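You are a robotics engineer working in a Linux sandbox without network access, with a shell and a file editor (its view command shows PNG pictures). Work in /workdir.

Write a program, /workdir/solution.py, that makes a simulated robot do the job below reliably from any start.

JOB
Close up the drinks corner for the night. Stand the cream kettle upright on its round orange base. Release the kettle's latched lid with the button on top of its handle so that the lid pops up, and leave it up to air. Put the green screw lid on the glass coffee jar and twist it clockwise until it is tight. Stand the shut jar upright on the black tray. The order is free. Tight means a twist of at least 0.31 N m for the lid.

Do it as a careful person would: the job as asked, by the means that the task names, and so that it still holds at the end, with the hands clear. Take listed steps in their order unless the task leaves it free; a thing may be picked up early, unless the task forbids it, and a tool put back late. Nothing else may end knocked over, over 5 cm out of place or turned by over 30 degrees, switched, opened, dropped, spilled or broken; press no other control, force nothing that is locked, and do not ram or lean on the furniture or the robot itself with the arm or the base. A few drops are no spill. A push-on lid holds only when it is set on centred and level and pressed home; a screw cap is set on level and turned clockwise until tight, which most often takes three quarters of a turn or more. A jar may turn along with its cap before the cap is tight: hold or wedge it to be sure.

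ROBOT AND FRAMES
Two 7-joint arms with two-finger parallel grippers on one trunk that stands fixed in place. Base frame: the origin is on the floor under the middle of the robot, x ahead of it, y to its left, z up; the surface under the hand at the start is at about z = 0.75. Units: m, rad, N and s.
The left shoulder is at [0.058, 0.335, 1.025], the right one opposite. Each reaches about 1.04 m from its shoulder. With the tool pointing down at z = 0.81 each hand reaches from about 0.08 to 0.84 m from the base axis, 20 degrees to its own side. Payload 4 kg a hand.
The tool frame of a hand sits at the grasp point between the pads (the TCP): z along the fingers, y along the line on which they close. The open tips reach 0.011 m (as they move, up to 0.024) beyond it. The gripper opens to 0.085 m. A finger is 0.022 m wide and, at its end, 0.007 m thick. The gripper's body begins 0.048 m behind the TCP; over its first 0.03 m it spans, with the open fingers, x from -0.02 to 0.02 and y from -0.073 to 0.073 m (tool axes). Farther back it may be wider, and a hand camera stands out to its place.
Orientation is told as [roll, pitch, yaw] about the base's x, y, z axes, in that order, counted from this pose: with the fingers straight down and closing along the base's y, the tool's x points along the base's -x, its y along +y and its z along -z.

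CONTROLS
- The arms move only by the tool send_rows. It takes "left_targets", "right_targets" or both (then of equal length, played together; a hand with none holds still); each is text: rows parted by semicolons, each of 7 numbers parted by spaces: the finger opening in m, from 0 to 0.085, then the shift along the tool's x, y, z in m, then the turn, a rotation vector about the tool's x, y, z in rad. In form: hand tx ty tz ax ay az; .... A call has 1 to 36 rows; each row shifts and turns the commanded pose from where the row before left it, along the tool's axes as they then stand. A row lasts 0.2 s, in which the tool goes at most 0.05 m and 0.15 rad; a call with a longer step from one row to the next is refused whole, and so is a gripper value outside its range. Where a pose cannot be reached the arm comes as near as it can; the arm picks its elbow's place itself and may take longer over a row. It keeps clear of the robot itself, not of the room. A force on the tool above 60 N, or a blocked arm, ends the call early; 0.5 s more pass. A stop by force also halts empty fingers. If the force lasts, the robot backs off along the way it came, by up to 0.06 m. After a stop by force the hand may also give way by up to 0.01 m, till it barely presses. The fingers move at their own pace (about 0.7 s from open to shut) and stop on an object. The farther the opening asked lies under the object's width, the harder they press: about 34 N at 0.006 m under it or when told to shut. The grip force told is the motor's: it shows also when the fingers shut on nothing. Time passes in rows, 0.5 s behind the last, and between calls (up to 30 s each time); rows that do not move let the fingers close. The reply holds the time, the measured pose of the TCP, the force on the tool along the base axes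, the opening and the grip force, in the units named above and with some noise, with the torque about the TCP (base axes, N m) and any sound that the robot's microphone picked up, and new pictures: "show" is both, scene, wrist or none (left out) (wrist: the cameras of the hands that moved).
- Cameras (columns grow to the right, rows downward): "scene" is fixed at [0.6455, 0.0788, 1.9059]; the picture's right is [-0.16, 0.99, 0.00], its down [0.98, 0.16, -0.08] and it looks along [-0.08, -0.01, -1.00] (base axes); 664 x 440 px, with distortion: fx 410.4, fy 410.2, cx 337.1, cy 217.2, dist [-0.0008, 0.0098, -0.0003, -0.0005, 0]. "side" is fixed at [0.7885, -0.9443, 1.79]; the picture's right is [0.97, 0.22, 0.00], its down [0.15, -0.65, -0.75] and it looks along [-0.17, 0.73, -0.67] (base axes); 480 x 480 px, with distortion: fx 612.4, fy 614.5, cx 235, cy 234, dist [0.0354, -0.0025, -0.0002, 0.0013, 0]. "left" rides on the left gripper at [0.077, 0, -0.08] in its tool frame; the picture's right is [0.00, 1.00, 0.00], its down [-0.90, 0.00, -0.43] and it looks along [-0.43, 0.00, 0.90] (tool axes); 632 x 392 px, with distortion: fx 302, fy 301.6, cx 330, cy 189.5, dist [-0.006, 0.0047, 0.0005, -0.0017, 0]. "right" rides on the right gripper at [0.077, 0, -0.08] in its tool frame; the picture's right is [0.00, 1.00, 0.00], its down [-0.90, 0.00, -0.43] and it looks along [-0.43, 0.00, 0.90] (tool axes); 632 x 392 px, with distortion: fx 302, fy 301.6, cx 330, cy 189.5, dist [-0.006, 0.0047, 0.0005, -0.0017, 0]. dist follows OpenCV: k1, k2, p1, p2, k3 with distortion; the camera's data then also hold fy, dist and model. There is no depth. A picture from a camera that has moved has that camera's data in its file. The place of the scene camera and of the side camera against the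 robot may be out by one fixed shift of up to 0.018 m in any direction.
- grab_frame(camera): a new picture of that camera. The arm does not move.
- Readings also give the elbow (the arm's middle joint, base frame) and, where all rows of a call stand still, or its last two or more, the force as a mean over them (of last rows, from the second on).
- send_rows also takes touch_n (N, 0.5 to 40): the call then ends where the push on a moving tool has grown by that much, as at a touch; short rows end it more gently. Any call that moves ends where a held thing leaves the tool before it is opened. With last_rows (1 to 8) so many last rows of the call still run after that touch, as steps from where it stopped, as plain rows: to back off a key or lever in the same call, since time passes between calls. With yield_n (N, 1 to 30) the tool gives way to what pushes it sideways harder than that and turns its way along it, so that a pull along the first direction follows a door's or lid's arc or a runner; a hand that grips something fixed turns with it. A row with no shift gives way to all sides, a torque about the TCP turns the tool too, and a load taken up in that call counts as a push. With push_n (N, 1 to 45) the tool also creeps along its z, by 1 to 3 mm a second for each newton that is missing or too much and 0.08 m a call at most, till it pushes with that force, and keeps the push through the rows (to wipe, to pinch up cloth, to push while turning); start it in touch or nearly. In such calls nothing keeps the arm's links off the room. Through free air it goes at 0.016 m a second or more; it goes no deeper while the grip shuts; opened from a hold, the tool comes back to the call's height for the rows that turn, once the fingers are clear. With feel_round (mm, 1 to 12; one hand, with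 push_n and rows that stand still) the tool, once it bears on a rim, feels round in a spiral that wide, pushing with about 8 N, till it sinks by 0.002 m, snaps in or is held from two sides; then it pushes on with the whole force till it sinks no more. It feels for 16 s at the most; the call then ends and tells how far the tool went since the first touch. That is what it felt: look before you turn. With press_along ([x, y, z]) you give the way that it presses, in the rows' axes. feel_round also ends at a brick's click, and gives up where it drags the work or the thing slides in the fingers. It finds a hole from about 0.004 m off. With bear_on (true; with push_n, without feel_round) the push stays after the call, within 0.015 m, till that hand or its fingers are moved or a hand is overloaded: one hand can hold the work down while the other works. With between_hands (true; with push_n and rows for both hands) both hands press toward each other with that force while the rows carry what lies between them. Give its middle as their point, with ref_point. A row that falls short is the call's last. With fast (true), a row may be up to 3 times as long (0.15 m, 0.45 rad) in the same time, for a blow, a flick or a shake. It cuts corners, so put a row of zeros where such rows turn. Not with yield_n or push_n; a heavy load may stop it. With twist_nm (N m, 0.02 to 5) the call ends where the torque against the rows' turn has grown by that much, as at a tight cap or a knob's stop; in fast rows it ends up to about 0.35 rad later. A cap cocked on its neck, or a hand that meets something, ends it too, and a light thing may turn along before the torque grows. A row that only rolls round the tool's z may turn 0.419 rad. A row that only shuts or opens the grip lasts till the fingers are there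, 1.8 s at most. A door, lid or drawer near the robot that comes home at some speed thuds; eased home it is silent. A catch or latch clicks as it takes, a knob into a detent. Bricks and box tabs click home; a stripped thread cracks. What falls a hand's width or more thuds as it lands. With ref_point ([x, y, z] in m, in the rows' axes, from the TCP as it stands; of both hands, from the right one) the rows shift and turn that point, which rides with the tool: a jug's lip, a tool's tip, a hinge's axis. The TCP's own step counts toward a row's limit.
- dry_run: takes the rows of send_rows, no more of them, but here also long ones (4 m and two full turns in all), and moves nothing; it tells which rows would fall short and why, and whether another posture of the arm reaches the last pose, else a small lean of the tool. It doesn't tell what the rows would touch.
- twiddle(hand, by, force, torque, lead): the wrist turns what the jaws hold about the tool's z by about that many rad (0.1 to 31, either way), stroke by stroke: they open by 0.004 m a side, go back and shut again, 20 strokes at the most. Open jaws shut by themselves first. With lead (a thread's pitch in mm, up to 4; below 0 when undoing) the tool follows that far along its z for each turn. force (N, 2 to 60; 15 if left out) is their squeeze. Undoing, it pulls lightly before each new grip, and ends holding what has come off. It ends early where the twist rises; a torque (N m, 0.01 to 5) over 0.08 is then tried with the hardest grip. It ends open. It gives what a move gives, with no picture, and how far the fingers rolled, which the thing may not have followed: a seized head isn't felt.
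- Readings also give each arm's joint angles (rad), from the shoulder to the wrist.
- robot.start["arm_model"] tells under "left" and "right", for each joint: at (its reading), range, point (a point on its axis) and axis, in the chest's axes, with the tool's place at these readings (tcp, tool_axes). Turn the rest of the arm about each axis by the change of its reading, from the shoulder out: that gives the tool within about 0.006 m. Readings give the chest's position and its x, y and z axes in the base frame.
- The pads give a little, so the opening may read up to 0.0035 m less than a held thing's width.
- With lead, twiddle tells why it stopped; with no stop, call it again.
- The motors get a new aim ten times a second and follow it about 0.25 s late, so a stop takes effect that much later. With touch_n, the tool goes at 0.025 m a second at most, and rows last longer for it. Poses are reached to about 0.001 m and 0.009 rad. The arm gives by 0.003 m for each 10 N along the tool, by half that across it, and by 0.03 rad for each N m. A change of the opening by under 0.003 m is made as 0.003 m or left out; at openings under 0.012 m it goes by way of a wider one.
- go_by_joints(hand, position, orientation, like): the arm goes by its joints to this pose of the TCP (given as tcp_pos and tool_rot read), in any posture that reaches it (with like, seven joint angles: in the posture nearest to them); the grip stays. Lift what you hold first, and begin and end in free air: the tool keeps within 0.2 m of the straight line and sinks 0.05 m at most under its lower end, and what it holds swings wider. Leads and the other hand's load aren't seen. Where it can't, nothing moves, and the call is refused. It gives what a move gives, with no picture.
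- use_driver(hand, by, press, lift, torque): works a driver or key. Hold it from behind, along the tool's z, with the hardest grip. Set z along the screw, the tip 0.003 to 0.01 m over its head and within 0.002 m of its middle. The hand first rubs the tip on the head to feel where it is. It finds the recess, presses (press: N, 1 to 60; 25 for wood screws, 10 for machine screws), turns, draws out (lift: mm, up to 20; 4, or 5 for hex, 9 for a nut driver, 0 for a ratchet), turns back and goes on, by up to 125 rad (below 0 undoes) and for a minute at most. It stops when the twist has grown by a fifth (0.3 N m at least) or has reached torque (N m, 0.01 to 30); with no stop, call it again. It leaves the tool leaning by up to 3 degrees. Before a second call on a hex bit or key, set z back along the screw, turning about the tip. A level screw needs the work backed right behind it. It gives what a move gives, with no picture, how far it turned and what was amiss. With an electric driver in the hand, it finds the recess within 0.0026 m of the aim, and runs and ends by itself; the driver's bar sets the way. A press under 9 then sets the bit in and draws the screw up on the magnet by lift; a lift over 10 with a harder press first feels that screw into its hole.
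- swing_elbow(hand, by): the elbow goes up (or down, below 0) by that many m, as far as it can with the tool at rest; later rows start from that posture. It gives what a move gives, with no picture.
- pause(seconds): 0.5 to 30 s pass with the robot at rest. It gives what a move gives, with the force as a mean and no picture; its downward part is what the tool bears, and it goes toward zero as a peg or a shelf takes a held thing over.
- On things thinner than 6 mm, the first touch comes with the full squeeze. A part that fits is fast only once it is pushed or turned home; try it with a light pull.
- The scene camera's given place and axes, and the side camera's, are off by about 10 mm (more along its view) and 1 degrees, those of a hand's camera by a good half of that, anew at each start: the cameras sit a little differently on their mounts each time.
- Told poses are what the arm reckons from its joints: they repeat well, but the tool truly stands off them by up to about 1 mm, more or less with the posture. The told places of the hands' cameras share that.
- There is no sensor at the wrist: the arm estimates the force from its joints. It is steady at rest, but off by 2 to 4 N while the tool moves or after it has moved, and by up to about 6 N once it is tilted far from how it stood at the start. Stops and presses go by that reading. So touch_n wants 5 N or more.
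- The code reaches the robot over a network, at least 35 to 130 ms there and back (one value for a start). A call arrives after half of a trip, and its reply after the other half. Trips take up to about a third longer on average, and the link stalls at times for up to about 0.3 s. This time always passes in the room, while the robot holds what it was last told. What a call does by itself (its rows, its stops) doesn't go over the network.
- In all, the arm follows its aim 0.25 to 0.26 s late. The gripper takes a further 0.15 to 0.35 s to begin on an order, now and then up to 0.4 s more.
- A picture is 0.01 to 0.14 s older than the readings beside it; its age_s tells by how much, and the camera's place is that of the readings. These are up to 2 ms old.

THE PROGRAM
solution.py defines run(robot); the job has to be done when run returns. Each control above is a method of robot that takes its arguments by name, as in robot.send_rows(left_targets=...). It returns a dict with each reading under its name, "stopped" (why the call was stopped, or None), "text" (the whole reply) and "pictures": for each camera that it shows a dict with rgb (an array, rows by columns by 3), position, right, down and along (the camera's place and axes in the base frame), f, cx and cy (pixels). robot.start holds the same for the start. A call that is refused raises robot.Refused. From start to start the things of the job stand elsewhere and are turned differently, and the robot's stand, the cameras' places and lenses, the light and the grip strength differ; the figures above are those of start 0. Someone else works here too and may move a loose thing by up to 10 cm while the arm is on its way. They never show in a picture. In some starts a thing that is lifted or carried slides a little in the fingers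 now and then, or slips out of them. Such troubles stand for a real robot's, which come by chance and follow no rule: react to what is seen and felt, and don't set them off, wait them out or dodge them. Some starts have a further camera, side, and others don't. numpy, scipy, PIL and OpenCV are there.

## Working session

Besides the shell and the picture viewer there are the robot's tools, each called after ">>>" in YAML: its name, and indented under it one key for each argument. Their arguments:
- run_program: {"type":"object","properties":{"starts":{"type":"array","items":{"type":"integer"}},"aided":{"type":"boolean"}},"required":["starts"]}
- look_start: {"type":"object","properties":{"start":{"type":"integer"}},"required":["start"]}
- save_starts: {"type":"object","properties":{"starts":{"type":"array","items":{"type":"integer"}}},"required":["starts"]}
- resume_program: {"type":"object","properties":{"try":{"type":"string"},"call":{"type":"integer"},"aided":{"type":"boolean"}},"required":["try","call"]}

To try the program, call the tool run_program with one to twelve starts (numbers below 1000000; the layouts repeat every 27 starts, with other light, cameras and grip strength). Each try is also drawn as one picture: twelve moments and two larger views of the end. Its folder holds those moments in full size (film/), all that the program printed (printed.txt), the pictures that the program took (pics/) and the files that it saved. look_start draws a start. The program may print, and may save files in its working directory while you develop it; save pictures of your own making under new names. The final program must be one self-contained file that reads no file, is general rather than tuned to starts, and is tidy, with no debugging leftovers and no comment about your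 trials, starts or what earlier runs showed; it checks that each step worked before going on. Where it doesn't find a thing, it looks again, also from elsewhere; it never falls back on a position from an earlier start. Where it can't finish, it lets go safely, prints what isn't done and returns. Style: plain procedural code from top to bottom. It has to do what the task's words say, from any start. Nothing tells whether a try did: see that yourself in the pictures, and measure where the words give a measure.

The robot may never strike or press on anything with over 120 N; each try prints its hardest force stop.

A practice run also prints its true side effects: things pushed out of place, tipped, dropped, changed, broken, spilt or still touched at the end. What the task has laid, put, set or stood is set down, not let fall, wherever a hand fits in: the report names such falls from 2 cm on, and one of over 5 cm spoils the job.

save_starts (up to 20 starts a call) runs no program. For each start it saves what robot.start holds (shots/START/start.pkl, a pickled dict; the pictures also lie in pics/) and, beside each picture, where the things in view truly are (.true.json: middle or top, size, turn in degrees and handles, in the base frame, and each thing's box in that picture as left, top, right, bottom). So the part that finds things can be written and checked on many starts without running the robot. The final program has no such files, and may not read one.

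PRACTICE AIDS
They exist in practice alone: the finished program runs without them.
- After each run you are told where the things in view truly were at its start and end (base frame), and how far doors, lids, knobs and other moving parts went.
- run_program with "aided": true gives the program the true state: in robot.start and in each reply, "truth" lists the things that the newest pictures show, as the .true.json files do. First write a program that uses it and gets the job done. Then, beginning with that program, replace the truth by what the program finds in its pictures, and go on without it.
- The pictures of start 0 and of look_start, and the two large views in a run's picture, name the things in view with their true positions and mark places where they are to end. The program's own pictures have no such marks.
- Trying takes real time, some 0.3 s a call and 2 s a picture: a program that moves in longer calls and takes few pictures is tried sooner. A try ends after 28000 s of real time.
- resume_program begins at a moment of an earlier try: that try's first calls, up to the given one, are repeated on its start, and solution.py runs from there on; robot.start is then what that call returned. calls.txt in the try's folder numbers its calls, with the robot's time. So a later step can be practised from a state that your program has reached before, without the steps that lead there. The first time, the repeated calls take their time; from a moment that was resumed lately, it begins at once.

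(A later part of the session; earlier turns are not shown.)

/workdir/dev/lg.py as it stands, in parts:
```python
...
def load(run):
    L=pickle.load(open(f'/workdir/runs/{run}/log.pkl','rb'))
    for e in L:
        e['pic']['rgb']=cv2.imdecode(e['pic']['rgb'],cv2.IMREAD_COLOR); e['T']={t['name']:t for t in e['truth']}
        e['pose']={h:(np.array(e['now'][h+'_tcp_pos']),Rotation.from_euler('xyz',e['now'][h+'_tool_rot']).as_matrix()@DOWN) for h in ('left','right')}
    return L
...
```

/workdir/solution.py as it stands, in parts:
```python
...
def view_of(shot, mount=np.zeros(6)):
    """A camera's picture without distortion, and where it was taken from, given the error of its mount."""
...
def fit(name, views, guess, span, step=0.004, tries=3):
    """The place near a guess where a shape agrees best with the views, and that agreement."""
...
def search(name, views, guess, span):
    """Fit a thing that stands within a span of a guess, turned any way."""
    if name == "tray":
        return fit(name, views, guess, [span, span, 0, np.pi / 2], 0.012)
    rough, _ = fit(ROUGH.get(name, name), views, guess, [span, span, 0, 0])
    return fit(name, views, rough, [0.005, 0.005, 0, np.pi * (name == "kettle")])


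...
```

```bash
cd /workdir; cat dev/src/z_log.py; cat dev/pk.py; cat dev/src/z_exp.py; cat dev/mk.sh; ls runs | tail -20; ls runs/041_start290; cat runs/042*/printed.txt | head -120
```

```text
# ---- practice: logging only
import pickle,sys,traceback
LOG=[]; TRUTH={}; REFS=[]
def note(*a): print(*a,end=' ')
def mm(v): return str(np.round(np.array(v)*1000).astype(int).tolist()).replace(' ','')
class Tap:
    def __init__(s,r): s.r=r
    def __getattr__(s,n): return getattr(s.r,n)
    def grab_frame(s,camera):
        r=s.r.grab_frame(camera=camera)
        for t in r.get('truth',[]): TRUTH[t['name']]=t
        f=sys._getframe(2); f=f.f_back if f.f_code.co_name=='<listcomp>' else f
        pic=dict(r['pictures'][camera]); pic['rgb']=cv2.imencode('.png',pic['rgb'])[1]
        LOG.append(dict(tag=(f.f_code.co_name+' '+f.f_locals.get('name','')).strip(),cam=camera,pic=pic,truth=r.get('truth',[]),mount=job.mount,places=dict(job.places),now={k:v for k,v in job.now.items() if k not in ('pictures','truth','arm_model')}))
        return r
    def go_by_joints(s,**k):
        try: return s.r.go_by_joints(**k)
        except s.r.Refused as e: note('REF'); REFS.append((str(e),k,joints('left'),joints('right'))); pickle.dump(REFS,open('refs.pkl','wb')); raise
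_Setback=Setback
def wrapped(name,after):
    f=globals()[name]
    def g(*a,**k):
        r=f(*a,**k); after(r,*a); return r
    globals()[name]=g
wrapped('mount_error',lambda r,v,l: note('cal%d/%.1f'%(len(v),r[1])))
wrapped('survey',lambda r: note('sv%d'%len(r)))
TW=[]
def _tw(r):
    R=pose_of('left')[1]; f=sys._getframe(2)
    TW.append((round(np.degrees(np.arctan2(R[1,1],R[0,1])),1),job.now['left_moment'][2],-job.now['right_moment'][2],round(pose_of('left')[0][2],4),job.now['left_grasp_force'],job.now['right_grasp_force'],job.now['left_grip_width'],f.f_lineno,job.now['clock']))
    pickle.dump(TW,open('tw.pkl','wb'))
wrapped('twist_on_lid',_tw)
def _turned():
    d=(np.diff([t[0] for t in TW])+180)%360-180; return -d[d<20].sum()
def _kt(tag):
    if TRUTH:
        picture('left'); T=TRUTH; k=T['electric kettle']; y=np.radians(k['yaw']); b,s=(np.array(T[n]['centre']) for n in ('kettle lid button','kettle switch'))
        c=s-0.0785*along(y)-T['kettle base'].get('centre',T['kettle base'].get('top'))
        note(tag,'w%.1f'%(1000*job.now['left_grip_width']),'tilt%.1f'%np.degrees(np.array(T['kettle lid button']['axis'])@along(y)),'off',mm([c@along(y),c@along(y+np.pi/2),s[2]-0.765-(pose_of('left')[0][2]-TABLE-0.079)]))
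_lower=lower
def lower(hand,most,**k):
    if most==0.036 and not getattr(job.holds[hand],'k',0): _kt('K'); job.holds[hand].k=1
    return _lower(hand,most,**k)
wrapped('screw_tight',lambda r,h: note('turned%d'%_turned(),'F%.0f/%.0f'%(job.now['left_grasp_force'],job.now['right_grasp_force'])))
LAST={}
def _sunk(r,hand):
    h=job.holds[hand]
    if np.abs(h.slid-LAST.get(id(h),0)).max()>0.003: note('slid',h.name,mm(h.slid)); LAST[id(h)]=h.slid
wrapped('sunk',_sunk)
for _n in ('turn_kettle','pull_base','retrace','sweep_base'): wrapped(_n,lambda r,*a,n=_n: note(n))
wrapped('lower',lambda r,h,most: note('low%d'%round(1000*(pose_of(h)[0][2]-job.holds[h].pose[0][2]+job.holds[h].slid[2]))) if most>0.02 and job.holds[h] else None)
_send=send
def send(hand,rows,**g):
    t=job.now['clock']; r=_send(hand,rows,**g)
    if 'feel_round' in g: note('feel%d'%(job.now['clock']-t))
    return r
_locate=locate
def locate(name,heading=None):
    g=job.places[name]; n=len(LOG); p=_locate(name,heading)
    if apart(p,g)>0.015 or len(LOG)-n>1: note('MOVED',name,mm((p-g)[:2]),len(LOG)-n,'t%d'%job.now['clock'])
    return p
_clear=clear_hands
def clear_hands():
    print('  at t%d pic%d'%(job.now['clock'],len(LOG)),[f.name for f in traceback.extract_tb(sys.exc_info()[2])][1:],job.now.get('stopped')); job.robot.grab_frame(camera='scene'); _clear()
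_run=run
def run(robot):
    try: _run(Tap(robot))
    finally: pickle.dump(LOG,open('log.pkl','wb'))
import sys; sys.path.insert(0,'/workdir/dev')
from mkexp import *
run,i,offs=sys.argv[1],int(sys.argv[2]),sys.argv[3]
L=load(run); t=L[i]['now']['clock']
print([l.strip() for l in open(f'/workdir/runs/{run}/calls.txt') if abs(float(l.split()[1])-t)<0.5])
mkexp(run,i,f'''    job.opening['left']=HANDLE_WIDTH-0.0025
    p0,R0=pose_of('left')
    def show(tag):
        robot.grab_frame(camera='scene'); k=TRUTH['electric kettle']; b=TRUTH['kettle base']; y=np.radians(k['yaw']); n=job.now
        bt=np.array(b.get('top',b.get('centre'))); sw=TRUTH.get('kettle switch'); lid=np.array(TRUTH['kettle lid']['centre'])
        print(tag,'z%.0f'%(1000*(job.aimed['left'][0][2]-p0[2])),'lag%.1f'%(1000*(pose_of('left')[0][2]-job.aimed['left'][0][2])),'F%.0f'%n['left_wrist_force'][2],'M%.2f'%(np.array(n['left_moment'])@np.cross(UP,along(y))),'r%.1f'%np.degrees(turn_of(pose_of('left')[1]@job.aimed['left'][1].T)@np.cross(UP,along(y))),'w%.0f/%.0f'%(1000*n['left_grip_width'],n['left_grasp_force']),
              'lid',mm(lid-bt-0.146*UP),'t',k.get('tilt',0),'b',mm(bt[:2]),'STOP' if n['stopped'] else '')
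    show('0')
    for a,b,n in {offs}:
        off=(a*along(bearing('left',p0))+b*along(bearing('left',p0)+np.pi/2))/1000
        slide('left',(p0+off-0.006*UP,R0),step=0.005); show(str((a,b)))
        for i in range(n):
            slide('left',shifted(job.aimed['left'],rise=-0.003))
            if i>0: show(' ')
            if pose_of('left')[0][2]-job.aimed['left'][0][2]>0.0045 or job.now['left_grasp_force']<9: break
        slide('left',(p0+off-0.006*UP,R0),step=0.005); show('up')
    pickle.dump(LOG,open('log.pkl','wb'))
''')

def run(robot):
    robot=Tap(robot); set_up(robot)
    job.mount=np.array([0.00127, -0.00133, 0.00197, 0.00805, -0.01258, -0.00463]); job.places={k:np.array(v) for k,v in {'lid': [0.469, 0.2015, 0.75, 0.0], 'jar': [0.4569, -0.2044, 0.755, 0.0], 'tray': [0.4544, -0.2014, 0.75, 0.4162], 'base': [0.9102, 0.4065, 0.75, 0.0], 'kettle': [0.8822, 0.2015, 0.75, -3.7631]}.items()}
    job.opening['left']=HANDLE_WIDTH-0.0025
    p0,R0=pose_of('left')
    def show(tag):
        robot.grab_frame(camera='scene'); k=TRUTH['electric kettle']; b=TRUTH['kettle base']; y=np.radians(k['yaw']); n=job.now
        bt=np.array(b.get('top',b.get('centre'))); sw=TRUTH.get('kettle switch'); lid=np.array(TRUTH['kettle lid']['centre'])
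        print(tag,'z%.0f'%(1000*(job.aimed['left'][0][2]-p0[2])),'lag%.1f'%(1000*(pose_of('left')[0][2]-job.aimed['left'][0][2])),'F%.0f'%n['left_wrist_force'][2],'M%.2f'%(np.array(n['left_moment'])@np.cross(UP,along(y))),'r%.1f'%np.degrees(turn_of(pose_of('left')[1]@job.aimed['left'][1].T)@np.cross(UP,along(y))),'w%.0f/%.0f'%(1000*n['left_grip_width'],n['left_grasp_force']),
              'lid',mm(lid-bt-0.146*UP),'t',k.get('tilt',0),'b',mm(bt[:2]),'STOP' if n['stopped'] else '')
    show('0')
    for a,b,n in ((-28,0,8),(0,0,10)):
        off=(a*along(bearing('left',p0))+b*along(bearing('left',p0)+np.pi/2))/1000
        slide('left',(p0+off-0.006*UP,R0),step=0.005); show(str((a,b)))
        for i in range(n):
            slide('left',shifted(job.aimed['left'],rise=-0.003))
            if i>0: show(' ')
            if pose_of('left')[0][2]-job.aimed['left'][0][2]>0.0045 or job.now['left_grasp_force']<9: break
        slide('left',(p0+off-0.006*UP,R0),step=0.005); show('up')
    pickle.dump(LOG,open('log.pkl','wb'))
#!/bin/bash
# usage: mk.sh [extra files in dev/src]
cd /workdir/dev/src; cat [a-g]*_*.py "$@" > /workdir/solution.py
035_start283
035_start286
035_start289
035_start294
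036_start273
037_start273
038_start126
039_start270
040_start270
041_start278
041_start281
041_start282
041_start284
041_start290
041_start299
041_start300
041_start316
041_start321
041_start323
042_start290
calls.txt
film
film.png
log.pkl
pics
printed.txt
refs.pkl
solution.py
tw.pkl
0 z0 lag0.0 F-8 M-1.11 r0.0 w33/18 lid [3,9,29] t 0 b [912,405] 
(-28, 0) z-6 lag-0.9 F-8 M-1.13 r-0.0 w33/17 lid [-25,4,22] t 0 b [912,405] 
  z-12 lag-0.7 F-8 M-1.03 r-0.1 w33/17 lid [-25,4,17] t 0 b [912,405] 
  z-15 lag0.2 F-7 M-0.87 r0.3 w33/18 lid [-25,4,15] t 1 b [912,405] 
  z-18 lag2.0 F-4 M-0.66 r0.8 w33/18 lid [-25,4,15] t 1 b [912,405] 
  z-21 lag3.8 F-1 M-0.29 r1.2 w33/17 lid [-26,4,15] t 2 b [912,405] 
  z-24 lag1.6 F-1 M0.17 r0.8 w31/0 lid [-35,5,11] t 8 b [912,405] 
up z-17 lag0.0 F4 M0.16 r0.0 w31/0 lid [-31,9,9] t 8 b [912,405] STOP
(0, 0) z-6 lag-3.2 F-2 M-0.36 r-1.4 w32/16 lid [2,1,2] t 0 b [912,409] 
  z-12 lag2.7 F7 M-0.39 r-1.3 w32/15 lid [1,1,1] t 0 b [912,409] 
  z-15 lag5.5 F9 M-0.40 r-1.2 w32/16 lid [1,1,1] t 0 b [912,409] 
up z-6 lag-3.2 F-1 M-0.49 r-1.3 w32/16 lid [2,2,2] t 0 b [912,408] 
```

```bash
cd /workdir; cat dev/src/d1_match.py; for r in 290 299 323; do echo "== $r"; cat runs/041_start$r/printed.txt | cut -c1-900; done
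```

```text
# ---------------------------------------------------------------- finding things in pictures

# What marks an edge: weights on the logarithms of red, green and blue, which grow toward the inside,
# and the power of the slope's direction that counts: 2 where it may as well be the other way round.
GREEN, ORANGE, BROWN = (-12, 12, 0, 1), (25, -25, 0, 1), (20, -32, 0, 1)
DARK, LIGHT, ANY = (-5, -5, -5, 1), (5, 5, 5, 1), (20, 10, 40, 2)


def circles(profile, mark, count=36):
    """The outline of a round body, from radii and heights of its profile in mm: the one seen outermost counts."""
    normals = np.array([along(a) for a in np.arange(count) * 2 * np.pi / count])
    return np.array([radius * normals + height * UP for radius, height in profile]) / 1000, normals, mark


def edges(corners, heights, mark, count):
    """The outline along corners (x, y) in mm that go anticlockwise round a thing."""
    sides = [(np.r_[a, 0.0], np.r_[b, 0.0]) for a, b in zip(corners, corners[1:])]
    points = np.vstack([np.linspace(a, b, 2 * count + 1)[1::2] for a, b in sides])
    normals = np.repeat([unit(np.cross(b - a, UP)) for a, b in sides], count, 0)
    return np.array([points + height * UP for height in heights]) / 1000, normals, mark


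SHAPES = {
    "lid": [circles([(26, 1), (26, 24)], GREEN)],
    "jar": [circles([(31, 4), (31, 62)], DARK), circles([(21, 70)], ANY), circles([(22.5, 107)], LIGHT)],
    "jar aslant": [circles([(29, 3), (31, 55)], DARK), circles([(27, 38), (30, 55), (21, 70)], BROWN),
                   circles([(23, 107)], ANY)],
    "shut jar": [circles([(26, 87), (26, 110)], GREEN)],
    "tray": [edges([(161, 112), (-161, 112), (-161, -112), (161, -112), (161, 112)], (0, 20), DARK, 10)],
    "base": [circles([(69, 2), (69, 14)], ORANGE, 48), circles([(19, 16), (19, 25)], DARK, 16)],
    "button": [edges([(68, -6.5), (80, -6.5), (80, 6.5), (68, 6.5)], [height], mark, 8) for height, mark in ((149.5, LIGHT), (146.5, DARK))],
    "rim": [circles([(52.3, 144)], ANY, 48), circles([(45, 145)], ANY, 48)]}
SHAPES["kettle"] = SHAPES["rim"] + [
    edges([(56, -12), (95, -10)], [144], ANY, 12), edges([(95, 10), (56, 12)], [144], ANY, 12),
    edges([(-52, 15), (-71, 9), (-71, -9), (-52, -15)], [144], ANY, 6),
    edges([(66.5, -6), (66.5, 6)], [148], ANY, 4), edges([(-28, -7), (28, -7)], [148], ANY, 8)]
ROUGH = {"jar": "jar aslant", "kettle": "rim"}      # what to go by in a wide search


def view_of(shot, mount=np.zeros(6)):
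    """A camera's picture without distortion, and where it was taken from, given the error of its mount."""
    focal, centre = np.array([shot["f"], shot.get("fy", shot["f"])]), np.array([shot["cx"], shot["cy"]])
    matrix = np.array([[focal[0], 0, centre[0]], [0, focal[1], centre[1]], [0, 0, 1]])
    rgb = cv2.undistort(np.float32(shot["rgb"]), matrix, np.array(shot.get("dist", np.zeros(5)), float))
    axes = np.array([shot["right"], shot["down"], shot["along"]])
    return SimpleNamespace(colours=np.log(cv2.GaussianBlur(rgb, (0, 0), 0.8) + 8), focal=focal, centre=centre, slopes={},
                           position=shot["position"] + mount[:3] @ axes, axes=spin(mount[3:]) @ axes)


def pixels(view, points):
    local = (points - view.position) @ view.axes.T
    return np.float32(local[..., :2] / local[..., 2:].clip(0.01) * view.focal + view.centre)


def sample(picture, spots):
    return cv2.remap(picture, spots, None, cv2.INTER_LINEAR, borderValue=(np.nan,) * 3)


def slopes(picture, mark):
    """For each pixel, the direction of the edge's mark as a vector that is the nearer to 1 long the clearer the edge."""
    level = picture @ np.float32(mark[:3])
    slope = (cv2.Sobel(level, -1, 1, 0) + 1j * cv2.Sobel(level, -1, 0, 1)) / 8
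    slope = (slope / np.sqrt(1 + np.abs(slope) ** 2)) ** mark[3]
    return np.dstack([slope.real, slope.imag])


def agreement(shape, views, places, step):
    """For each place, up to 1: how well the shape's outlines lie along edges in the views, give or take a step."""
    if len(places) > 4000:
        return np.concatenate([agreement(shape, views, half, step) for half in np.array_split(places, 2)])
    total, seen, turns = 0.0, 0.0, spin(-places[:, 3:] * UP)
    for view in views:
        pixel = np.median(np.linalg.norm(places[:, :3] + 0.07 * UP - view.position, axis=1)) / view.focal[0]
        blur = round(max(0.7, 0.4 * step / pixel), 1)
        for layers, normals, mark in shape:
            if (mark, blur) not in view.slopes:
                view.slopes[mark, blur] = cv2.GaussianBlur(slopes(view.colours, mark), (0, 0), blur)
            points, normals = places[:, None, None, :3] + layers @ turns[:, None], normals @ turns
            rays = points - view.position
            outermost = ((rays * normals[:, None]).sum(3) / np.abs(rays[..., 2])).argmax(1)
            points = np.take_along_axis(points, outermost[:, None, :, None], 1)[:, 0]
            spots = pixels(view, points)
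            inward = (pixels(view, points + 0.001 * np.cross(UP, normals)) - spots) @ [-1j, 1]
            found = sample(view.slopes[mark, blur], spots) @ [1, 1j]
            fits = (found * np.exp(-1j * mark[3] * np.angle(inward))).real
            total, seen = total + np.nansum(fits, 1), seen + np.isfinite(fits).sum(1)
    return total / np.maximum(seen, 0.8 * sum(len(part[1]) for part in shape))


def grid(middle, span, step):
    """Places round a middle, as far as the span in x, y, z and azimuth."""
    steps = [size * np.arange(-int(half / size), int(half / size) + 1) for half, size in zip(span, step * np.array([1, 1, 1, 10]))]
    return middle + np.stack(np.meshgrid(*steps), -1)


def fit(name, views, guess, span, step=0.004, tries=3):
    """The place near a guess where a shape agrees best with the views, and that agreement."""
    places = grid(guess, span, step).reshape(-1, 4)
    scores = agreement(SHAPES[name], views, places, step)
    found = []
    for _ in range(tries):
        place, fine = places[scores.argmax()], step
        scores[np.abs((places - place) / [1, 1, 1, 10]).max(1) < 2.5 * step] = -1
        while fine > 0.0003:
            fine /= 2
            near = grid(place, np.sign(span) * 2.1 * fine * np.array([1, 1, 1, 10]), fine).reshape(-1, 4)
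            rated = agreement(SHAPES[name], views, near, fine)
            place = near[rated.argmax()]
        found.append((place, rated.max()))
    return max(found, key=lambda candidate: candidate[1])


def search(name, views, guess, span):
    """Fit a thing that stands within a span of a guess, turned any way."""
    if name == "tray":
        return fit(name, views, guess, [span, span, 0, np.pi / 2], 0.012)
    rough, _ = fit(ROUGH.get(name, name), views, guess, [span, span, 0, 0])
    return fit(name, views, rough, [0.005, 0.005, 0, np.pi * (name == "kettle")])


def candidates(name, views):
    """Places all over the table where a thing may stand, the likeliest first."""
    step = 0.012 if name == "tray" else 0.005
    places = grid(np.r_[0.65, 0.05, TABLE, 0], [0.42, 0.5, 0, np.pi / 2 * (name == "tray")], step)
    total, count = np.zeros(places.shape[:-1]), 1
    for view in views:
        spots = pixels(view, places[..., :3] + 0.05 * UP)
        in_sight = ((spots > 20) & (spots < [view.colours.shape[1] - 20, FINGERS_ROW])).all(-1)
        scores = np.zeros(in_sight.shape)
        if in_sight.any():
            scores[in_sight] = agreement(SHAPES[ROUGH.get(name, name)], [view], places[in_sight], step)
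        total, count = total + maximum_filter(scores, (3, 3, 1, 1)), count + in_sight
    scores, places, found = (total / count).ravel(), places.reshape(-1, 4), []
    for _ in range(4):
        found.append(places[scores.argmax()])
        scores[np.linalg.norm((places - found[-1])[:, :2], axis=1) < 0.05] = -1
    return found


def mount_error(views, lids):
    """How the camera sits on its mount, from where it saw the one lid from several sides; and the misfit in pixels."""
    spots = np.array([pixels(view, lid[:3] + 0.02 * UP) for view, lid in zip(views, lids)])

    def misses(unknown):
        local = np.array([view.axes @ (np.r_[unknown[6:], TABLE + 0.02] - view.position) for view in views])
        local = (local - unknown[:3]) @ spin(unknown[3:6]).T
        return np.r_[np.ravel(local[:, :2] / local[:, 2:] * views[0].focal + views[0].centre - spots) / 0.5,
                     unknown[:6] / [0.003, 0.003, 0.005, 0.006, 0.006, 0.006]]

    best = least_squares(misses, np.r_[np.zeros(6), lids[0][:2]], x_scale=0.001)
    return best.x[:6], 0.5 * np.abs(best.fun[:-6]).max()


== 290
sv6 cal7/1.5 REF feel6 turned269 F29/26 The lid is screwed on with 0.57 N m.
The jar stands on the tray.
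MOVED base [-15,1] 1 t298 turn_kettle low9 Setback: the kettle did not sink onto its base.
  at t380 pic53 ['kettle_to_base', 'seat_kettle'] None
low4 slid kettle [-10,7,9] sv6 Setback: the base is nowhere to be seen.
  at t459 pic70 ['kettle_to_base', 'locate', 'locate'] None
sv6 Setback: the base is nowhere to be seen.
  at t517 pic84 ['kettle_to_base', 'locate', 'locate'] None
sv6 Setback: the base is nowhere to be seen.
  at t586 pic99 ['kettle_to_base', 'locate', 'locate'] None
sv6 Setback: the base is nowhere to be seen.
  at t652 pic114 ['kettle_to_base', 'locate', 'locate'] None
MOVED kettle [35,-5] 2 t668 The kettle's lid is up.
Not done: standing the kettle on its base.
== 299
sv6 cal7/1.9 turned274 F42/42 The lid is screwed on with 0.65 N m.
The jar stands on the tray.
pull_base slid kettle [0,0,-19] slid kettle [-3,1,-19] low8 Setback: the kettle did not sink onto its base.
  at t377 pic55 ['kettle_to_base', 'seat_kettle'] None
low-34 MOVED kettle [21,8] 2 t420 sv6 Setback: the base is nowhere to be seen.
  at t471 pic71 ['kettle_to_base', 'locate', 'locate'] None
sv6 Setback: the base is nowhere to be seen.
  at t539 pic86 ['kettle_to_base', 'locate', 'locate'] None
sv6 Setback: the base is nowhere to be seen.
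  at t602 pic100 ['kettle_to_base', 'locate', 'locate'] None
sv6 Setback: the base is nowhere to be seen.
  at t666 pic115 ['kettle_to_base', 'locate', 'locate'] None
Setback: the kettle's lid stayed down.
  at t695 pic119 ['pop_lid'] None
The kettle's lid is up.
Not done: standing the kettle on its base.
== 323
sv6 cal7/0.8 MOVED tray [-12,30] 2 t104 REF turned269 F21/18 The lid is screwed on with 0.60 N m.
The jar stands on the tray.
sweep_base turn_kettle slid kettle [-1,-3,-6] slid kettle [0,1,-5] low16 Setback: the kettle did not sink onto its base.
  at t452 pic64 ['kettle_to_base', 'seat_kettle'] None
slid kettle [-3,5,-7] slid kettle [1,4,-8] slid kettle [0,0,-8] retrace low0 slid kettle [0,0,0] slid kettle [-2,-4,-7] slid kettle [0,0,-6] low22 low16 low25 low23 low23 low16 low24 low25 low28 low28 low24 low34 low34 low34 low26 low34 low29 low34 Setback: the kettle did not sink onto its base.
  at t685 pic118 ['kettle_to_base', 'seat_kettle'] None
slid kettle [-4,4,-7] slid kettle [0,4,-8] slid kettle [0,0,-8] retrace low0 slid kettle [-3,-7,-6] slid kettle [0,-1,-4] low6 Setback: the kettle did not sink onto its base.
  at t816 pic154 ['kettle_to_base', 'seat_kettle'] None
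slid kettle [1,-1,-18] retrace low-1 Setback: the left hand met something on its way.
  at t893 pic173 ['kettle_to_base', 'take_kettle', 'reach'] stopped in row 9 (left hand): the force on the tool changed by as much as was asked; the commanded pose now lies on the row's line, as far along as the tool got
slid kettle [-1,-3,-3] slid kettle [0,1,-2] low19 low24 low28 low23 low14 Setback: the left hand met something on its way.
  at t1016 pic194 ['kettle_to_base', 'seat_kettle', 'reach'] stopped in row 6 (left hand): the held thing left the tool; the commanded pose is now the measured one
slid kettle [1,-1,-19] slid kettle [-2,2,-18] retrace low0 The kettle's lid is up.
Not done: standing the kettle on its base.
```

```bash
cd /workdir; for d in runs/035_* runs/041_*; do echo "$d $(grep -o 'low[0-9-]*' $d/printed.txt | tr '\n' ' ' | cut -c1-200)"; done; cat dev/src/e_jar.py
```

```text
runs/035_start270 low27 low16 
runs/035_start271 low25 low13 
runs/035_start272 low27 low27 low28 low29 low28 low31 low27 low33 low40 low1 low31 low21 
runs/035_start273 low0 low0 low28 low15 
runs/035_start274 low0 low27 low15 
runs/035_start275 low24 low24 low24 low24 low24 low15 
runs/035_start283 low25 low25 low24 low23 low16 
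runs/035_start286 low26 low15 
runs/035_start289 low28 low16 
runs/035_start294 low32 low17 
runs/041_start278 low28 low16 
runs/041_start281 low26 low16 
runs/041_start282 low27 low15 
runs/041_start284 low27 low16 
runs/041_start290 low9 low4 
runs/041_start299 low8 low-34 
runs/041_start300 low26 low17 
runs/041_start316 low25 low27 low27 low27 low25 low15 
runs/041_start321 low26 low17 
runs/041_start323 low16 low0 low22 low16 low25 low23 low23 low16 low24 low25 low28 low28 low24 low34 low34 low34 low26 low34 low29 low34 low0 low6 low-1 low19 low24 low28 low23 low14 low0 
# ---------------------------------------------------------------- the jar

STROKE = np.radians(95)
LID_GRIP = 0.002                    # the TCP over the top of the held lid


def jar_grip(jar, heading):
    return shifted((jar[:3] + 0.055 * UP, aim(heading, 73)), back=0.006)


def jar_load(grip_pose, jar):
    return SimpleNamespace(weight=2.5, radius=JAR_RADIUS + 0.005, middle=grip_pose[1].T @ (jar[:3] + 0.055 * UP - grip_pose[0]))


def jar_approach(jar, heading):
    grip_pose = jar_grip(jar, heading)
    before = grip_pose[0] - 0.075 * along(heading), grip_pose[1]
    return [shifted(before, rise=0.09), shifted(before, rise=0.045), before, grip_pose]


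def strokes(jar, heading):
    """Poses of the left hand on the lid, narrow side to the right hand, through one clockwise stroke."""
    return [(jar[:3] + (SHUT_HEIGHT + LID_GRIP) * UP, aim(heading + a)) for a in np.linspace(STROKE, -STROKE, 7) / 2]


def tray_ways(jar, heading, tray):
    """Choices (penalty, poses) for carrying the held jar over the rim to the tray's floor and letting go."""
    lifted = jar[:3] + (TRAY_RIM + 0.016) * UP
    choices = []
    for off in (0, 0.06, -0.06):
        spot = tray[:3] + off * along(tray[3])
        for final in (heading, *np.radians([60, 85, 110])):
            down = jar_grip(spot + TRAY_FLOOR * UP, final)
            for detour in (0.0, 0.1):
                poses = through(jar_grip(lifted, heading), jar_grip(lifted - detour * along(heading), heading),
                                jar_grip(np.r_[spot[:2], lifted[2]], final))
                choices.append((0.3 * abs(final - heading) + 8 * abs(off) + 3 * detour, poses + [down, shifted(down, 0.06)]))
    return choices


def lid_approach(lid, **conditions):
    top = lid[:3] + (LID_HEIGHT + LID_GRIP) * UP
    choices = [(0.2 * abs(heading - 1.5), [(top + rise * UP, aim(heading)) for rise in (0.15, 0.11, 0.07, 0.0)])
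               for heading in np.radians(np.arange(-60, 151, 30))]
    return easiest("left", choices, opening=0.075, **conditions)


def jar_plan(jar, screwing):
    """The side from which the right hand takes the jar, and routes there that leave the left hand room
    to turn the lid and, if possible, to fetch it afterwards, and that lead on to the tray."""
    rated = []
    for heading in np.radians(np.arange(-20, 131, 15)):
        left = routes("left", strokes(jar, heading), 0.065, past=["jar"], other=REST["right"])
        for strain, way in left[:9:4] if screwing else [(0, [REST["left"]])]:
            if right := routes("right", jar_approach(jar, heading), past=["jar"], other=way[::3]):
                strain += right[0][0] + 0.2 * abs(heading - bearing("right", jar))
                strain += screwing and not lid_approach(job.places["lid"], other=right[0][1][-1])
                rated.append((strain, heading, way[::3], right))
    rated.sort(key=lambda choice: choice[0])
    for _, heading, left, right in rated:
        for _, onward in sorted(tray_ways(jar, heading, job.places["tray"]), key=lambda choice: choice[0]):
            whole = routes("right", jar_approach(jar, heading) + onward, past=["jar"], other=REST["left"])
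            if found := [route for route in whole if clearance("right", route[1][3], OPEN, None, ["jar"], left) > 0]:
                return heading, found
    if not rated or not screwing:
        raise Setback("the jar stands where the hands can't work on it")
    return rated[0][1], rated[0][3]


def take_jar(screwing):
    """Close the right hand round the jar, watched by the left camera; return the hand's heading."""
    locate("tray")
    if screwing and not job.capped:
        locate("lid")
    jar = locate("jar")
    heading, found = jar_plan(jar, screwing)
    poses = jar_approach(jar, heading)
    if screwing and not job.capped and not lid_approach(job.places["lid"], other=nearest_first("right", found)[0][3]):
        pick_lid()
    rest("left")
    grip("right", OPEN)
    way = travel("right", poses[0], found)
    go_on("right", way[1:3], poses[1:3])
    if apart(locate("jar", heading), jar) > 0.015:
        raise Setback("the jar is no longer where it was")
    reach("right", jar_grip(job.places["jar"], heading), step=0.01, touch_n=15)
    grip("right", 0.0)
    hold("right", "jar")
    check_grip("right")
    return heading


def pick_lid():
    poses = lid_approach(locate("lid"))
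    if poses is None:
        raise Setback("the lid lies out of reach")
    grip("left", 0.075)
    approach("left", poses, opening=0.075)
    reach("left", poses[2])
    confirm("lid")
    reach("left", poses[3], step=0.01, touch_n=15)
    grip("left", 0.0)
    hold("left", "lid")
    check_grip("left")
    sunk("left")
    reach("left", poses[0])
    check_grip("left")


def set_lid_on(start):
    """Lower the lid over the jar's neck; where it lands on the rim, feel round till it drops on."""
    def is_on():
        return pose_of("left")[0][2] - sunk("left") < start[0][2] + 0.009

    for offset in [np.zeros(3)] + [0.005 * along(a) for a in np.arange(5) * 0.8 * np.pi]:
        check_grip("left")
        sunk("left")
        slid = job.holds["left"].slid
        on = start[0] + offset - slid * (np.abs(slid) > 0.002), start[1]
        reach("left", shifted(on, rise=0.033))
        slide("left", shifted(on, rise=-0.012), step=0.004, touch_n=7)
        if not is_on():
            send("left", np.zeros((3, 6)), push_n=8, feel_round=5)
            job.aimed["left"] = pose_of("left")
        if is_on():
            job.holds["left"], job.capped = None, True
            return
        reach("left", shifted(job.aimed["left"], rise=0.011))
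    raise Setback("the lid did not go over the neck")


def twist_on_lid():
    """The clockwise torque on the lid: the mean of what the turning hand and the holding hand feel."""
    return (job.now["left_moment"][2] - job.now["right_moment"][2]) / 2


def screw_tight(heading):
    """Turn stroke by stroke, the last of the way in short steps that never turn back; return the twist reached."""
    axis = np.r_[job.aimed["left"][0][:2], job.places["jar"][2] + SHUT_HEIGHT + LID_GRIP]
    end = aim(heading - STROKE / 2)
    for _ in range(12):
        idle, twists = twist_on_lid(), []
        slide("left", (job.aimed["left"][0], end), turn=0.06, push_n=6, twist_nm=0.25)
        while True:
            twists.append(twist_on_lid() - idle)
            left_over = turn_of(job.aimed["left"][1] @ end.T)[2]
            if twists[-1] >= TIGHT or (len(twists) >= 7 and min(twists[-7:]) > 0.35):
                return max(twists)
            if left_over < (0.04 if twists[-1] < 0.2 else -0.35):
                break
            reach("left", (job.aimed["left"][0], spin(-0.045 * UP) @ job.aimed["left"][1]), turn=0.023)
        check_grip("right")
        grip("left", 0.064)
        reach("left", (axis, aim(heading + STROKE / 2)), turn=0.14)
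        if not WIDTHS["lid"][0] < grip("left", 0.0) < WIDTHS["lid"][1]:
            raise Setback("the fingers did not close on the lid")
    raise Setback("the lid turns without getting tight")


def close_jar():
    heading = take_jar(screwing=True)
    if job.capped:
        grip("left", 0.07)
    elif not job.holds["left"]:
        pick_lid()
    poses = strokes(job.places["jar"], heading)
    approach("left", [shifted(poses[0], rise=0.06), shifted(poses[0], rise=0.03), *poses], opening=0.065, past=["jar"])
    if job.capped:
        reach("left", poses[0], step=0.01, touch_n=15)
        grip("left", 0.0)
    else:
        set_lid_on(poses[0])
    twist = screw_tight(heading)
    grip("left", 0.075)
    withdraw("left", 0.09)
    print(f"The lid is screwed on with {twist:.2f} N m.")


def jar_to_tray():
    if not job.holds["right"]:
        take_jar(screwing=False)
    jar, grip_pose = job.places["jar"], job.aimed["right"]
    heading = np.arctan2(grip_pose[1][1, 2], grip_pose[1][0, 2])
    tray = glance("tray")
    rest("left")
    conditions = dict(opening=2 * JAR_RADIUS, load=jar_load(grip_pose, jar), past=["jar"])
    poses = easiest("right", tray_ways(jar, heading, tray), **conditions)
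    if poses is None:
        raise Setback("the right arm finds no way to the tray")
    sunk("right")
    reach("right", poses[0], step=0.01)
    carry("right", poses[:-2], poses[-2:], **conditions)
    touched = slide("right", shifted(trimmed("right", poses[-2]), rise=-0.015), step=0.004, touch_n=7)
    check_grip("right")
    if not touched or borne("right")[2] - sunk("right") > TABLE + TRAY_FLOOR + 0.008:
        raise Setback("the jar did not come down on the tray's floor")
    job.places["jar"], job.holds["right"] = np.r_[borne("right")[:2], TABLE + TRAY_FLOOR, 0], None
    grip("right", OPEN)
    withdraw("right", 0.06)
    rest("right")
    jar, tray = locate("jar"), locate("tray")
    if (np.abs((jar - tray)[:3] @ spin(tray[3] * UP))[:2] > TRAY_HALF - JAR_RADIUS).any():
        raise Setback("the jar stands beside the tray")
    print("The jar stands on the tray.")
```

```bash
cd /workdir; cat dev/lu.py; cat dev/mkexp.py; cat dev/fl.py
```

```text
import sys,glob,os; sys.path[:0]=['/workdir/dev','/workdir']
from lg import *
import solution as Z
rows=[]
for r in sorted(glob.glob('/workdir/runs/0[23]*/log.pkl')):
    r=r.split('/')[-2]
    if int(r[:3])<25: continue
    try: L=load(r)
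    except Exception as e: continue
    ix=[i for i,e in enumerate(L) if e['tag']=='locate kettle' and 'kettle' in e['places']]
    conf=[i for i,e in enumerate(L) if e['tag']=='confirm kettle' and e['places']['kettle'][2]>0.76 and e['now']['left_grip_width']<0.01]
    for i in ix:
        e=L[i]; v=Z.view_of(e['pic'],e['mount']); Z.job.view=v
        k,s=Z.search('kettle',[v],e['places']['kettle'],0.024)
        if s<Z.CLEAR: continue
        def parts(p):
            water,wall,rim=Z.rings(p[:3]+0.144*Z.UP,(0.03,0.041,0.0485))[1]
            return np.median((rim-wall)[:,0]),np.median((water-rim)@[-1,0,1])
        g=Z.grid(k,[0.0121,0.0121,0,0],0.002).reshape(-1,4); P=np.array([parts(p) for p in g]); 
        op=bool(conf) and i>conf[0]
        P=np.nan_to_num(P,nan=-1); op=op or (r=="026_start53" and i>=160)
        rows.append((op,sum(parts(k)),P.sum(1).max(),*P[P.sum(1).argmax()],r,i))
for op in (False,True):
    R=[x for x in rows if x[0]==op]; print('open' if op else 'shut',len(R))
    for c in (1,2,3,4): print('  col',c,np.round(np.percentile([x[c] for x in R],[0,10,50,90,100]),2))
    for x in sorted(R,key=lambda x:x[2]*(1 if op else -1))[:8]: print('   ',np.round(x[1:5],2),x[5:])
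import sys; sys.path.insert(0,'/workdir/dev')
from lg import *
def mkexp(run,i,body):
    e=load(run)[i]
    open('/workdir/dev/src/z_exp.py','w').write(f'''
def run(robot):
    robot=Tap(robot); set_up(robot)
    job.mount=np.array({np.round(e['mount'],5).tolist()}); job.places={{k:np.array(v) for k,v in { {k:np.round(v,4).tolist() for k,v in e['places'].items()} }.items()}}
'''+body)
import sys,glob; sys.path[:0]=['/workdir/dev','/workdir']
from lg import *
import solution as Z
al=Z.along
for r in sorted(glob.glob('/workdir/runs/0[2-9]*/log.pkl')):
    r=r.split('/')[-2]
    if int(r[:3])<int(sys.argv[1]): continue
    L=load(r)
    for i,e in enumerate(L):
        if not(e['tag']=='sunk' and i and L[i-1]['tag']=='confirm kettle' and 'places' in e): continue
        k=e['places']['kettle']; p,R=e['pose']['left']; side=np.sign(R[:,2]@al(k[3]+np.pi/2)); B=np.array([al(k[3]),side*al(k[3]+np.pi/2)])
        v=Z.view_of(e['pic'],e['mount'])
        sh=Z.grid(np.zeros(4),[0.012,0.016,0,0],0.0005).reshape(-1,4); P=k+np.c_[sh[:,:2]@B,sh[:,3]]
        s=Z.agreement(Z.SHAPES['button'],[v],P,0.0005); out=f"{r[:3]}_{r[9:]:4}{i:4} side{side:+.0f} h{1000*(p[2]-k[2]):.0f} w{1000*e['now']['left_grip_width']:.1f} fit{np.round(1000*sh[s.argmax(),:2],1)} {s.max():.2f}"
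        def true(T):
            y=np.radians(T['electric kettle']['yaw']); b=np.array(T['kettle lid button']['centre']) if 'kettle lid button' in T else None
            c=np.array(T['electric kettle']['centre'])-0.0165*al(y)
            return np.round(1000*B@(c-k[:3])).astype(int),round(side*np.degrees(Z.wrap(y-k[3]))),None if b is None else np.round(1000*B@(b-k[:3]-0.0725*al(k[3]))).astype(int)
        if 'electric kettle' in e['T']: out+=' before %s %s %s'%true(L[i-1]['T'])+' after %s %s %s'%true(e['T'])
        print(out)
```

```bash
cd /workdir; cat > dev/kz.py <<'E'
import sys,glob,os; sys.path[:0]=['/workdir/dev','/workdir']
from lg import *
import solution as Z
for r in sorted(glob.glob('/workdir/runs/0[2-9]*/log.pkl')):
    r=r.split('/')[-2]
    if int(r[:3])<int(sys.argv[1]): continue
    try: L=load(r)
    except Exception as e: continue
    out=[]
    for i,e in enumerate(L):
        if e['tag']!='locate kettle' or 'kettle' not in e['places']: continue
        v=Z.view_of(e['pic'],e['mount'])
        k,s=Z.search('kettle',[v],e['places']['kettle'],0.04)
        if s<Z.CLEAR: continue
        p,s2=Z.fit('kettle',[v],np.r_[k[:2],0.762,k[3]],[0.016,0.016,0.028,0],0.004)
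        out.append('%s%.0f%s'%('B' if k[2]>0.755 else 'T',1000*(p[2]-0.75),'' if s2>0.55 else '(%.2f)'%s2))
    if out: print(r[:3],r[9:],' '.join(out))
E
time python dev/kz.py 28
```

```text
028 114 T-4 T-5 B11 B11 B11
028 118 T-1 B16 B16 B13
028 123 T-8 B9 B9 B9
028 125 T-6 T-8 B10 B11 B10
028 126 T-3 T-3 T-4 B11 B12 B13
028 129 T-3 T4(0.41) T2(0.44) T1(0.40) T-7(0.42) T-10(0.41) T3(0.43) T-7(0.41) T-7(0.43) T0(0.40) T3(0.40)
028 130 T-6 B-0 B-1 B7(0.48)
028 131 T-1 T-2 B13 B14 B16
028 133 T-7 B9 B10 B9
030 126 T-6 T-4 T-4 T-5 T-7 B10 B11 B11
030 129 T-4 T-3 T-3 T-3 T-3 B15 B10 B13
030 28 T-9 B8 B8 B9
030 61 T-0 T-2 T-1 T-1 B14 B14 B14
031 126 T-4 T-2 B12 B11 B13
031 129 T-3 T-3 T-3 B11 B15 B15 B15 B14 B15 B12
031 53 T-1 T-2 T-2 B15 B15 B15
031 61 T-1 B15 B15 B12
032 129 T-3
033 126 T-6 T-4 T-6 T-7 B11 B10 B12
033 129 T-2 B16 B16 B13
033 53 T-2 T-3 T-3 B14 B13 B13
033 61 T-2 B14 B14 B8
034 126 T-5
035 270 T-5 B15 B15 B11
035 271 T5 B21 B21 B23
035 272 T-3 T-2 T-3 B16 B16 B16
035 273 T-2 T-5 B15 B15 B12
035 274 T-6 T-9 B7 B7 B9
035 275 T-7 T-4 B12 B12 B11
035 283 T-7 B8 B9 B10
035 286 T1 B16 B17 B16
035 289 T-13 B5 B5 B6 B-23(0.53) B16(0.43) B5(0.50) B5(0.52) B5(0.53)
035 294 T-5 T-5 T-4 B14 B14 B14
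041 278 T-5 T-5 B9 B9 B10
041 281 T-8 B9 B9 B9
041 282 T-7 B12 B10 B10
041 284 T0 B16 B16 B17
041 290 T-8 T-3 T18 T23 T1(0.50) T-5(0.50) T11 T10 T11
041 299 T-1 T0 T14 T17 T16 T16 T16 T16 T17 T16 T16
041 300 T-6 T-5 B13 B11 B12
041 316 T-7 B12 B13 B14
041 321 T-3 T-3 T-3 B16 B16 B16
041 323 T-1 T0 T-0 T0 T0 T0 T-1 T0 T0(0.54)
real	1m16.384s
user	1m15.059s
sys	0m1.410s
```

```bash
cd /workdir; grep -o 'K w[^ ]* tilt[^ ]* off [^ ]*\( low[0-9-]*\)*' runs/03*/printed.txt runs/04*/printed.txt runs/02[5-9]*/printed.txt | sed 's/runs\///; s/\/printed.txt//' | head -50; cat dev/fake.py | head -80
```

```text
030_start126:K w32.5 tilt-0.8 off [16,0,-10] low24
030_start126:K w32.5 tilt-0.8 off [15,5,-10] low25
030_start126:K w32.5 tilt-0.8 off [10,1,-10] low32
030_start126:K w32.5 tilt-0.8 off [12,-5,-10] low32
030_start126:K w32.5 tilt-0.8 off [19,-8,-9] low33
030_start126:K w32.5 tilt-0.8 off [22,-4,-10] low31
030_start126:K w32.5 tilt-0.8 off [20,2,-10] low24
030_start126:K w32.5 tilt-0.8 off [10,8,-10] low32
030_start126:K w32.5 tilt-0.8 off [6,3,-10] low32
030_start126:K w32.5 tilt-1.3 off [4,-4,-10] low36
030_start126:K w32.5 tilt-1.3 off [7,-10,-10] low36
030_start126:K w32.5 tilt-1.3 off [13,-13,-10] low35
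030_start126:K w32.5 tilt-0.8 off [20,-12,-10] low32
030_start126:K w32.5 tilt-0.8 off [25,-8,-10] low32
030_start126:K w32.5 tilt-0.8 off [27,-2,-11] low32
030_start126:K w32.5 tilt-1.3 off [24,6,-10] low31
030_start126:K w32.5 tilt-0.8 off [17,8,-10] low31
030_start126:K w34.8 tilt-0.8 off [17,-3,-8] low23
030_start126:K w34.8 tilt-0.8 off [15,3,-8] low23
030_start126:K w34.8 tilt-0.8 off [11,-1,-7] low30
030_start126:K w34.8 tilt-0.8 off [13,-7,-8] low31
030_start126:K w34.8 tilt-0.8 off [19,-9,-8] low31
030_start126:K w34.8 tilt-0.8 off [22,-5,-9] low31
030_start126:K w34.8 tilt-1.0 off [21,-1,-9] low26
030_start126:K w34.8 tilt-1.0 off [11,5,-9] low32
030_start126:K w34.8 tilt-1.0 off [6,-1,-9] low33
030_start126:K w34.8 tilt-1.0 off [6,-6,-9] low37
030_start126:K w34.8 tilt-0.9 off [8,-11,-10] low37
030_start126:K w34.8 tilt-0.9 off [15,-14,-10] low37
030_start126:K w34.8 tilt-0.9 off [21,-14,-10] low37
030_start126:K w34.8 tilt-1.0 off [25,-11,-9] low36
030_start126:K w34.8 tilt-1.0 off [26,-4,-9] low33
030_start126:K w34.8 tilt-0.9 off [23,4,-9] low32
030_start126:K w34.8 tilt-1.0 off [18,6,-10] low28
030_start126:K w35.5 tilt-0.4 off [16,-6,-8] low32
030_start126:K w35.5 tilt-0.4 off [15,1,-8] low24
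030_start126:K w35.5 tilt-0.4 off [11,-3,-8] low32
030_start126:K w35.5 tilt-0.4 off [13,-9,-8] low32
030_start126:K w35.5 tilt-0.3 off [17,-11,-8] low32
030_start126:K w35.5 tilt-0.3 off [22,-6,-8] low32
030_start126:K w35.5 tilt-0.3 off [20,-1,-8] low24
030_start126:K w35.2 tilt-0.3 off [10,6,-8] low31
030_start126:K w35.2 tilt-0.3 off [6,0,-8] low32
030_start126:K w35.2 tilt-0.3 off [7,-6,-8] low33
030_start126:K w35.2 tilt-0.9 off [9,-11,-8] low36
030_start126:K w35.2 tilt-0.3 off [17,-15,-8] low36
030_start126:K w35.2 tilt-0.9 off [22,-14,-8] low35
030_start126:K w35.2 tilt-0.9 off [29,-8,-8] low35
030_start126:K w35.2 tilt-0.3 off [29,-2,-9] low29
030_start126:K w34.4 tilt-0.9 off [25,4,-8] low29
"""Kinematic stand-in to test planning on all layouts."""
import sys,pickle,time,traceback,numpy as np
sys.path.insert(0,'/workdir')
import solution as Z
LAY=pickle.load(open('/workdir/tmp/lay.pkl','rb'))
class Fake:
    class Refused(Exception): pass
    def __init__(s,n,lay=None):
        s.start=pickle.load(open(f'/workdir/shots/{n}/start.pkl','rb')); s.st=dict(s.start); s.L=lay or LAY[n%27]
        s.arm={h:Z.model_arm(s.start,h) for h in Z.OTHER}; s.q={h:np.array(s.start[h+'_joint angles']) for h in Z.OTHER}; s.turn=0; s.t=0; s.calls=0; s.worst=9; s.sing=9
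    def out(s,stopped=None):
        s.calls+=1; r=dict(s.st); r['stopped']=stopped; r['clock']=s.t
        for h in Z.OTHER:
            p,R,_,_=Z.chain(s.arm[h],s.q[h]); r[h+'_tcp_pos']=p[0]; r[h+'_tool_rot']=Z.Rotation.from_matrix(R[0]@Z.DOWN).as_euler('xyz'); r[h+'_joint angles']=s.q[h]
        return r
    def ik(s,h,q,p,R):
        for _ in range(4):
            tp,tR,P,W=Z.chain(s.arm[h],q); J=np.concatenate([np.cross(W[0],tp[0]-P[0]),W[0]],1).T
            e=np.r_[p-tp[0],Z.turn_of(R@tR[0].T)]; q=q+J.T@np.linalg.solve(J@J.T+1e-5*np.eye(6),e)
        return q
    def go_by_joints(s,hand,position,orientation,like):
        q=s.ik(hand,np.array(like),np.array(position),Z.Rotation.from_euler('xyz',orientation).as_matrix()@Z.DOWN); s.t+=0.7+2.5*np.abs(q-s.q[hand]).max(); s.q[hand]=q; return s.out()
    def send_rows(s,**k):
        h='left' if 'left_targets' in k else 'right'; p,R=(v[0] for v in Z.chain(s.arm[h],s.q[h])[:2]); stop=None
        for row in k[h+'_targets'].split(';'):
            v=np.array(row.split(),float); assert np.linalg.norm(v[1:4])<=0.05 and np.linalg.norm(v[4:])<=0.15
            if h=='left' and v[0]==0 and Z.job.holds['right'] and p[2]<0.875: s.turn+=v[6]
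            if 'twist_nm' in k and s.turn>4.8: stop='twist'; break
            if k.get('touch_n')==7 and h=='right' and Z.borne(h)[2]+p[2]-Z.pose_of(h)[0][2]<0.757: break
            p=p+R@v[1:4]; R=R@Z.spin(v[4:]); s.q[h]=s.ik(h,s.q[h],p,R); s.t+=0.2
            q=s.q[h]; sl=np.minimum(q-s.arm[h].range[:,0],s.arm[h].range[:,1]-q).min()
            if sl<0.04 or abs(q[5])<0.12: print('!row',h,sys._getframe(3).f_code.co_name,sys._getframe(4).f_code.co_name,np.round(q,2),end=' ')
        held=Z.job.holds[h] and Z.job.holds[h].name; w=v[0]
        if held=='lid' or (w==0 and h=='left' and p[2]<0.87 and Z.job.lid_stage): w=max(w,0.053)
        elif h=='right': w=max(w,0.064)
        elif w==0: w=0.02
        s.st[h+'_grip_width']=w; s.st[h+'_grasp_force']=20
        s.st['left_wrist_force']=[0,0,-14*(held=='kettle')]
        if k.get('touch_n')==7: stop='touch'
        return s.out(stop)
    def grab_frame(s,camera): return {}
def patch(F):
    Z.job.lid_stage=True
    def stock():
        print('sv',len(Z.survey()),end=' ')
        for n in Z.VIEWS: v=F.L[n]; Z.job.places[n]=np.r_[v[:2],0.75,v[2] if len(v)>2 else 0]
        Z.locate('jar')
    Z.take_stock=stock; Z.picture=lambda hand='left': None; Z.search=lambda n,v,g,s: (g,1.0); Z.confirm=lambda n: None
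    Z.mount_error=lambda v,l: (print('cal',len(v),end=' '),(np.zeros(6),0))[1]; Z.sunk=lambda h: 0.0; Z.lid_is_up=lambda k: True; Z.cord_on=lambda b: None; Z.lower=lambda *a,**k: True; Z.check_grip=lambda *a: None; Z.trimmed=lambda h,p,strict=True: p
    def seat(seat): print('pulled %.3f'%Z.apart(Z.job.places['base'],Z.job.base_home),end=' '); Z.reach('left',seat)
    Z.seat_kettle=seat; Z.twist_on_lid=lambda: max(0,F.turn-4.6)*5
    def attempt(step):
        try: step()
        except Z.Setback as e: print('FAIL %s @ %s'%(e,[f.name for f in traceback.extract_tb(e.__traceback__)][1:]),end=' '); raise
        return True
    Z.attempt=attempt
for n in ('turn_kettle','pull_base'):
    def g(*a,f=getattr(Z,n),n=n): print(n,end=' '); return f(*a)
    setattr(Z,n,g)
if __name__=='__main__':
  import io,contextlib,re
  for n in (map(int,sys.argv[1].split(',')) if len(sys.argv)>1 else range(27)):
    F=Fake(n); patch(F); t=time.time(); o=io.StringIO()
    with contextlib.suppress(Z.Setback), contextlib.redirect_stdout(o): Z.run(F)
    print(n,'%ds %d calls cpu %.0f'%(F.t,F.calls,time.time()-t),re.sub(r'The .*\n','',o.getvalue()).replace('\n',' ')[:300],flush=True)
```

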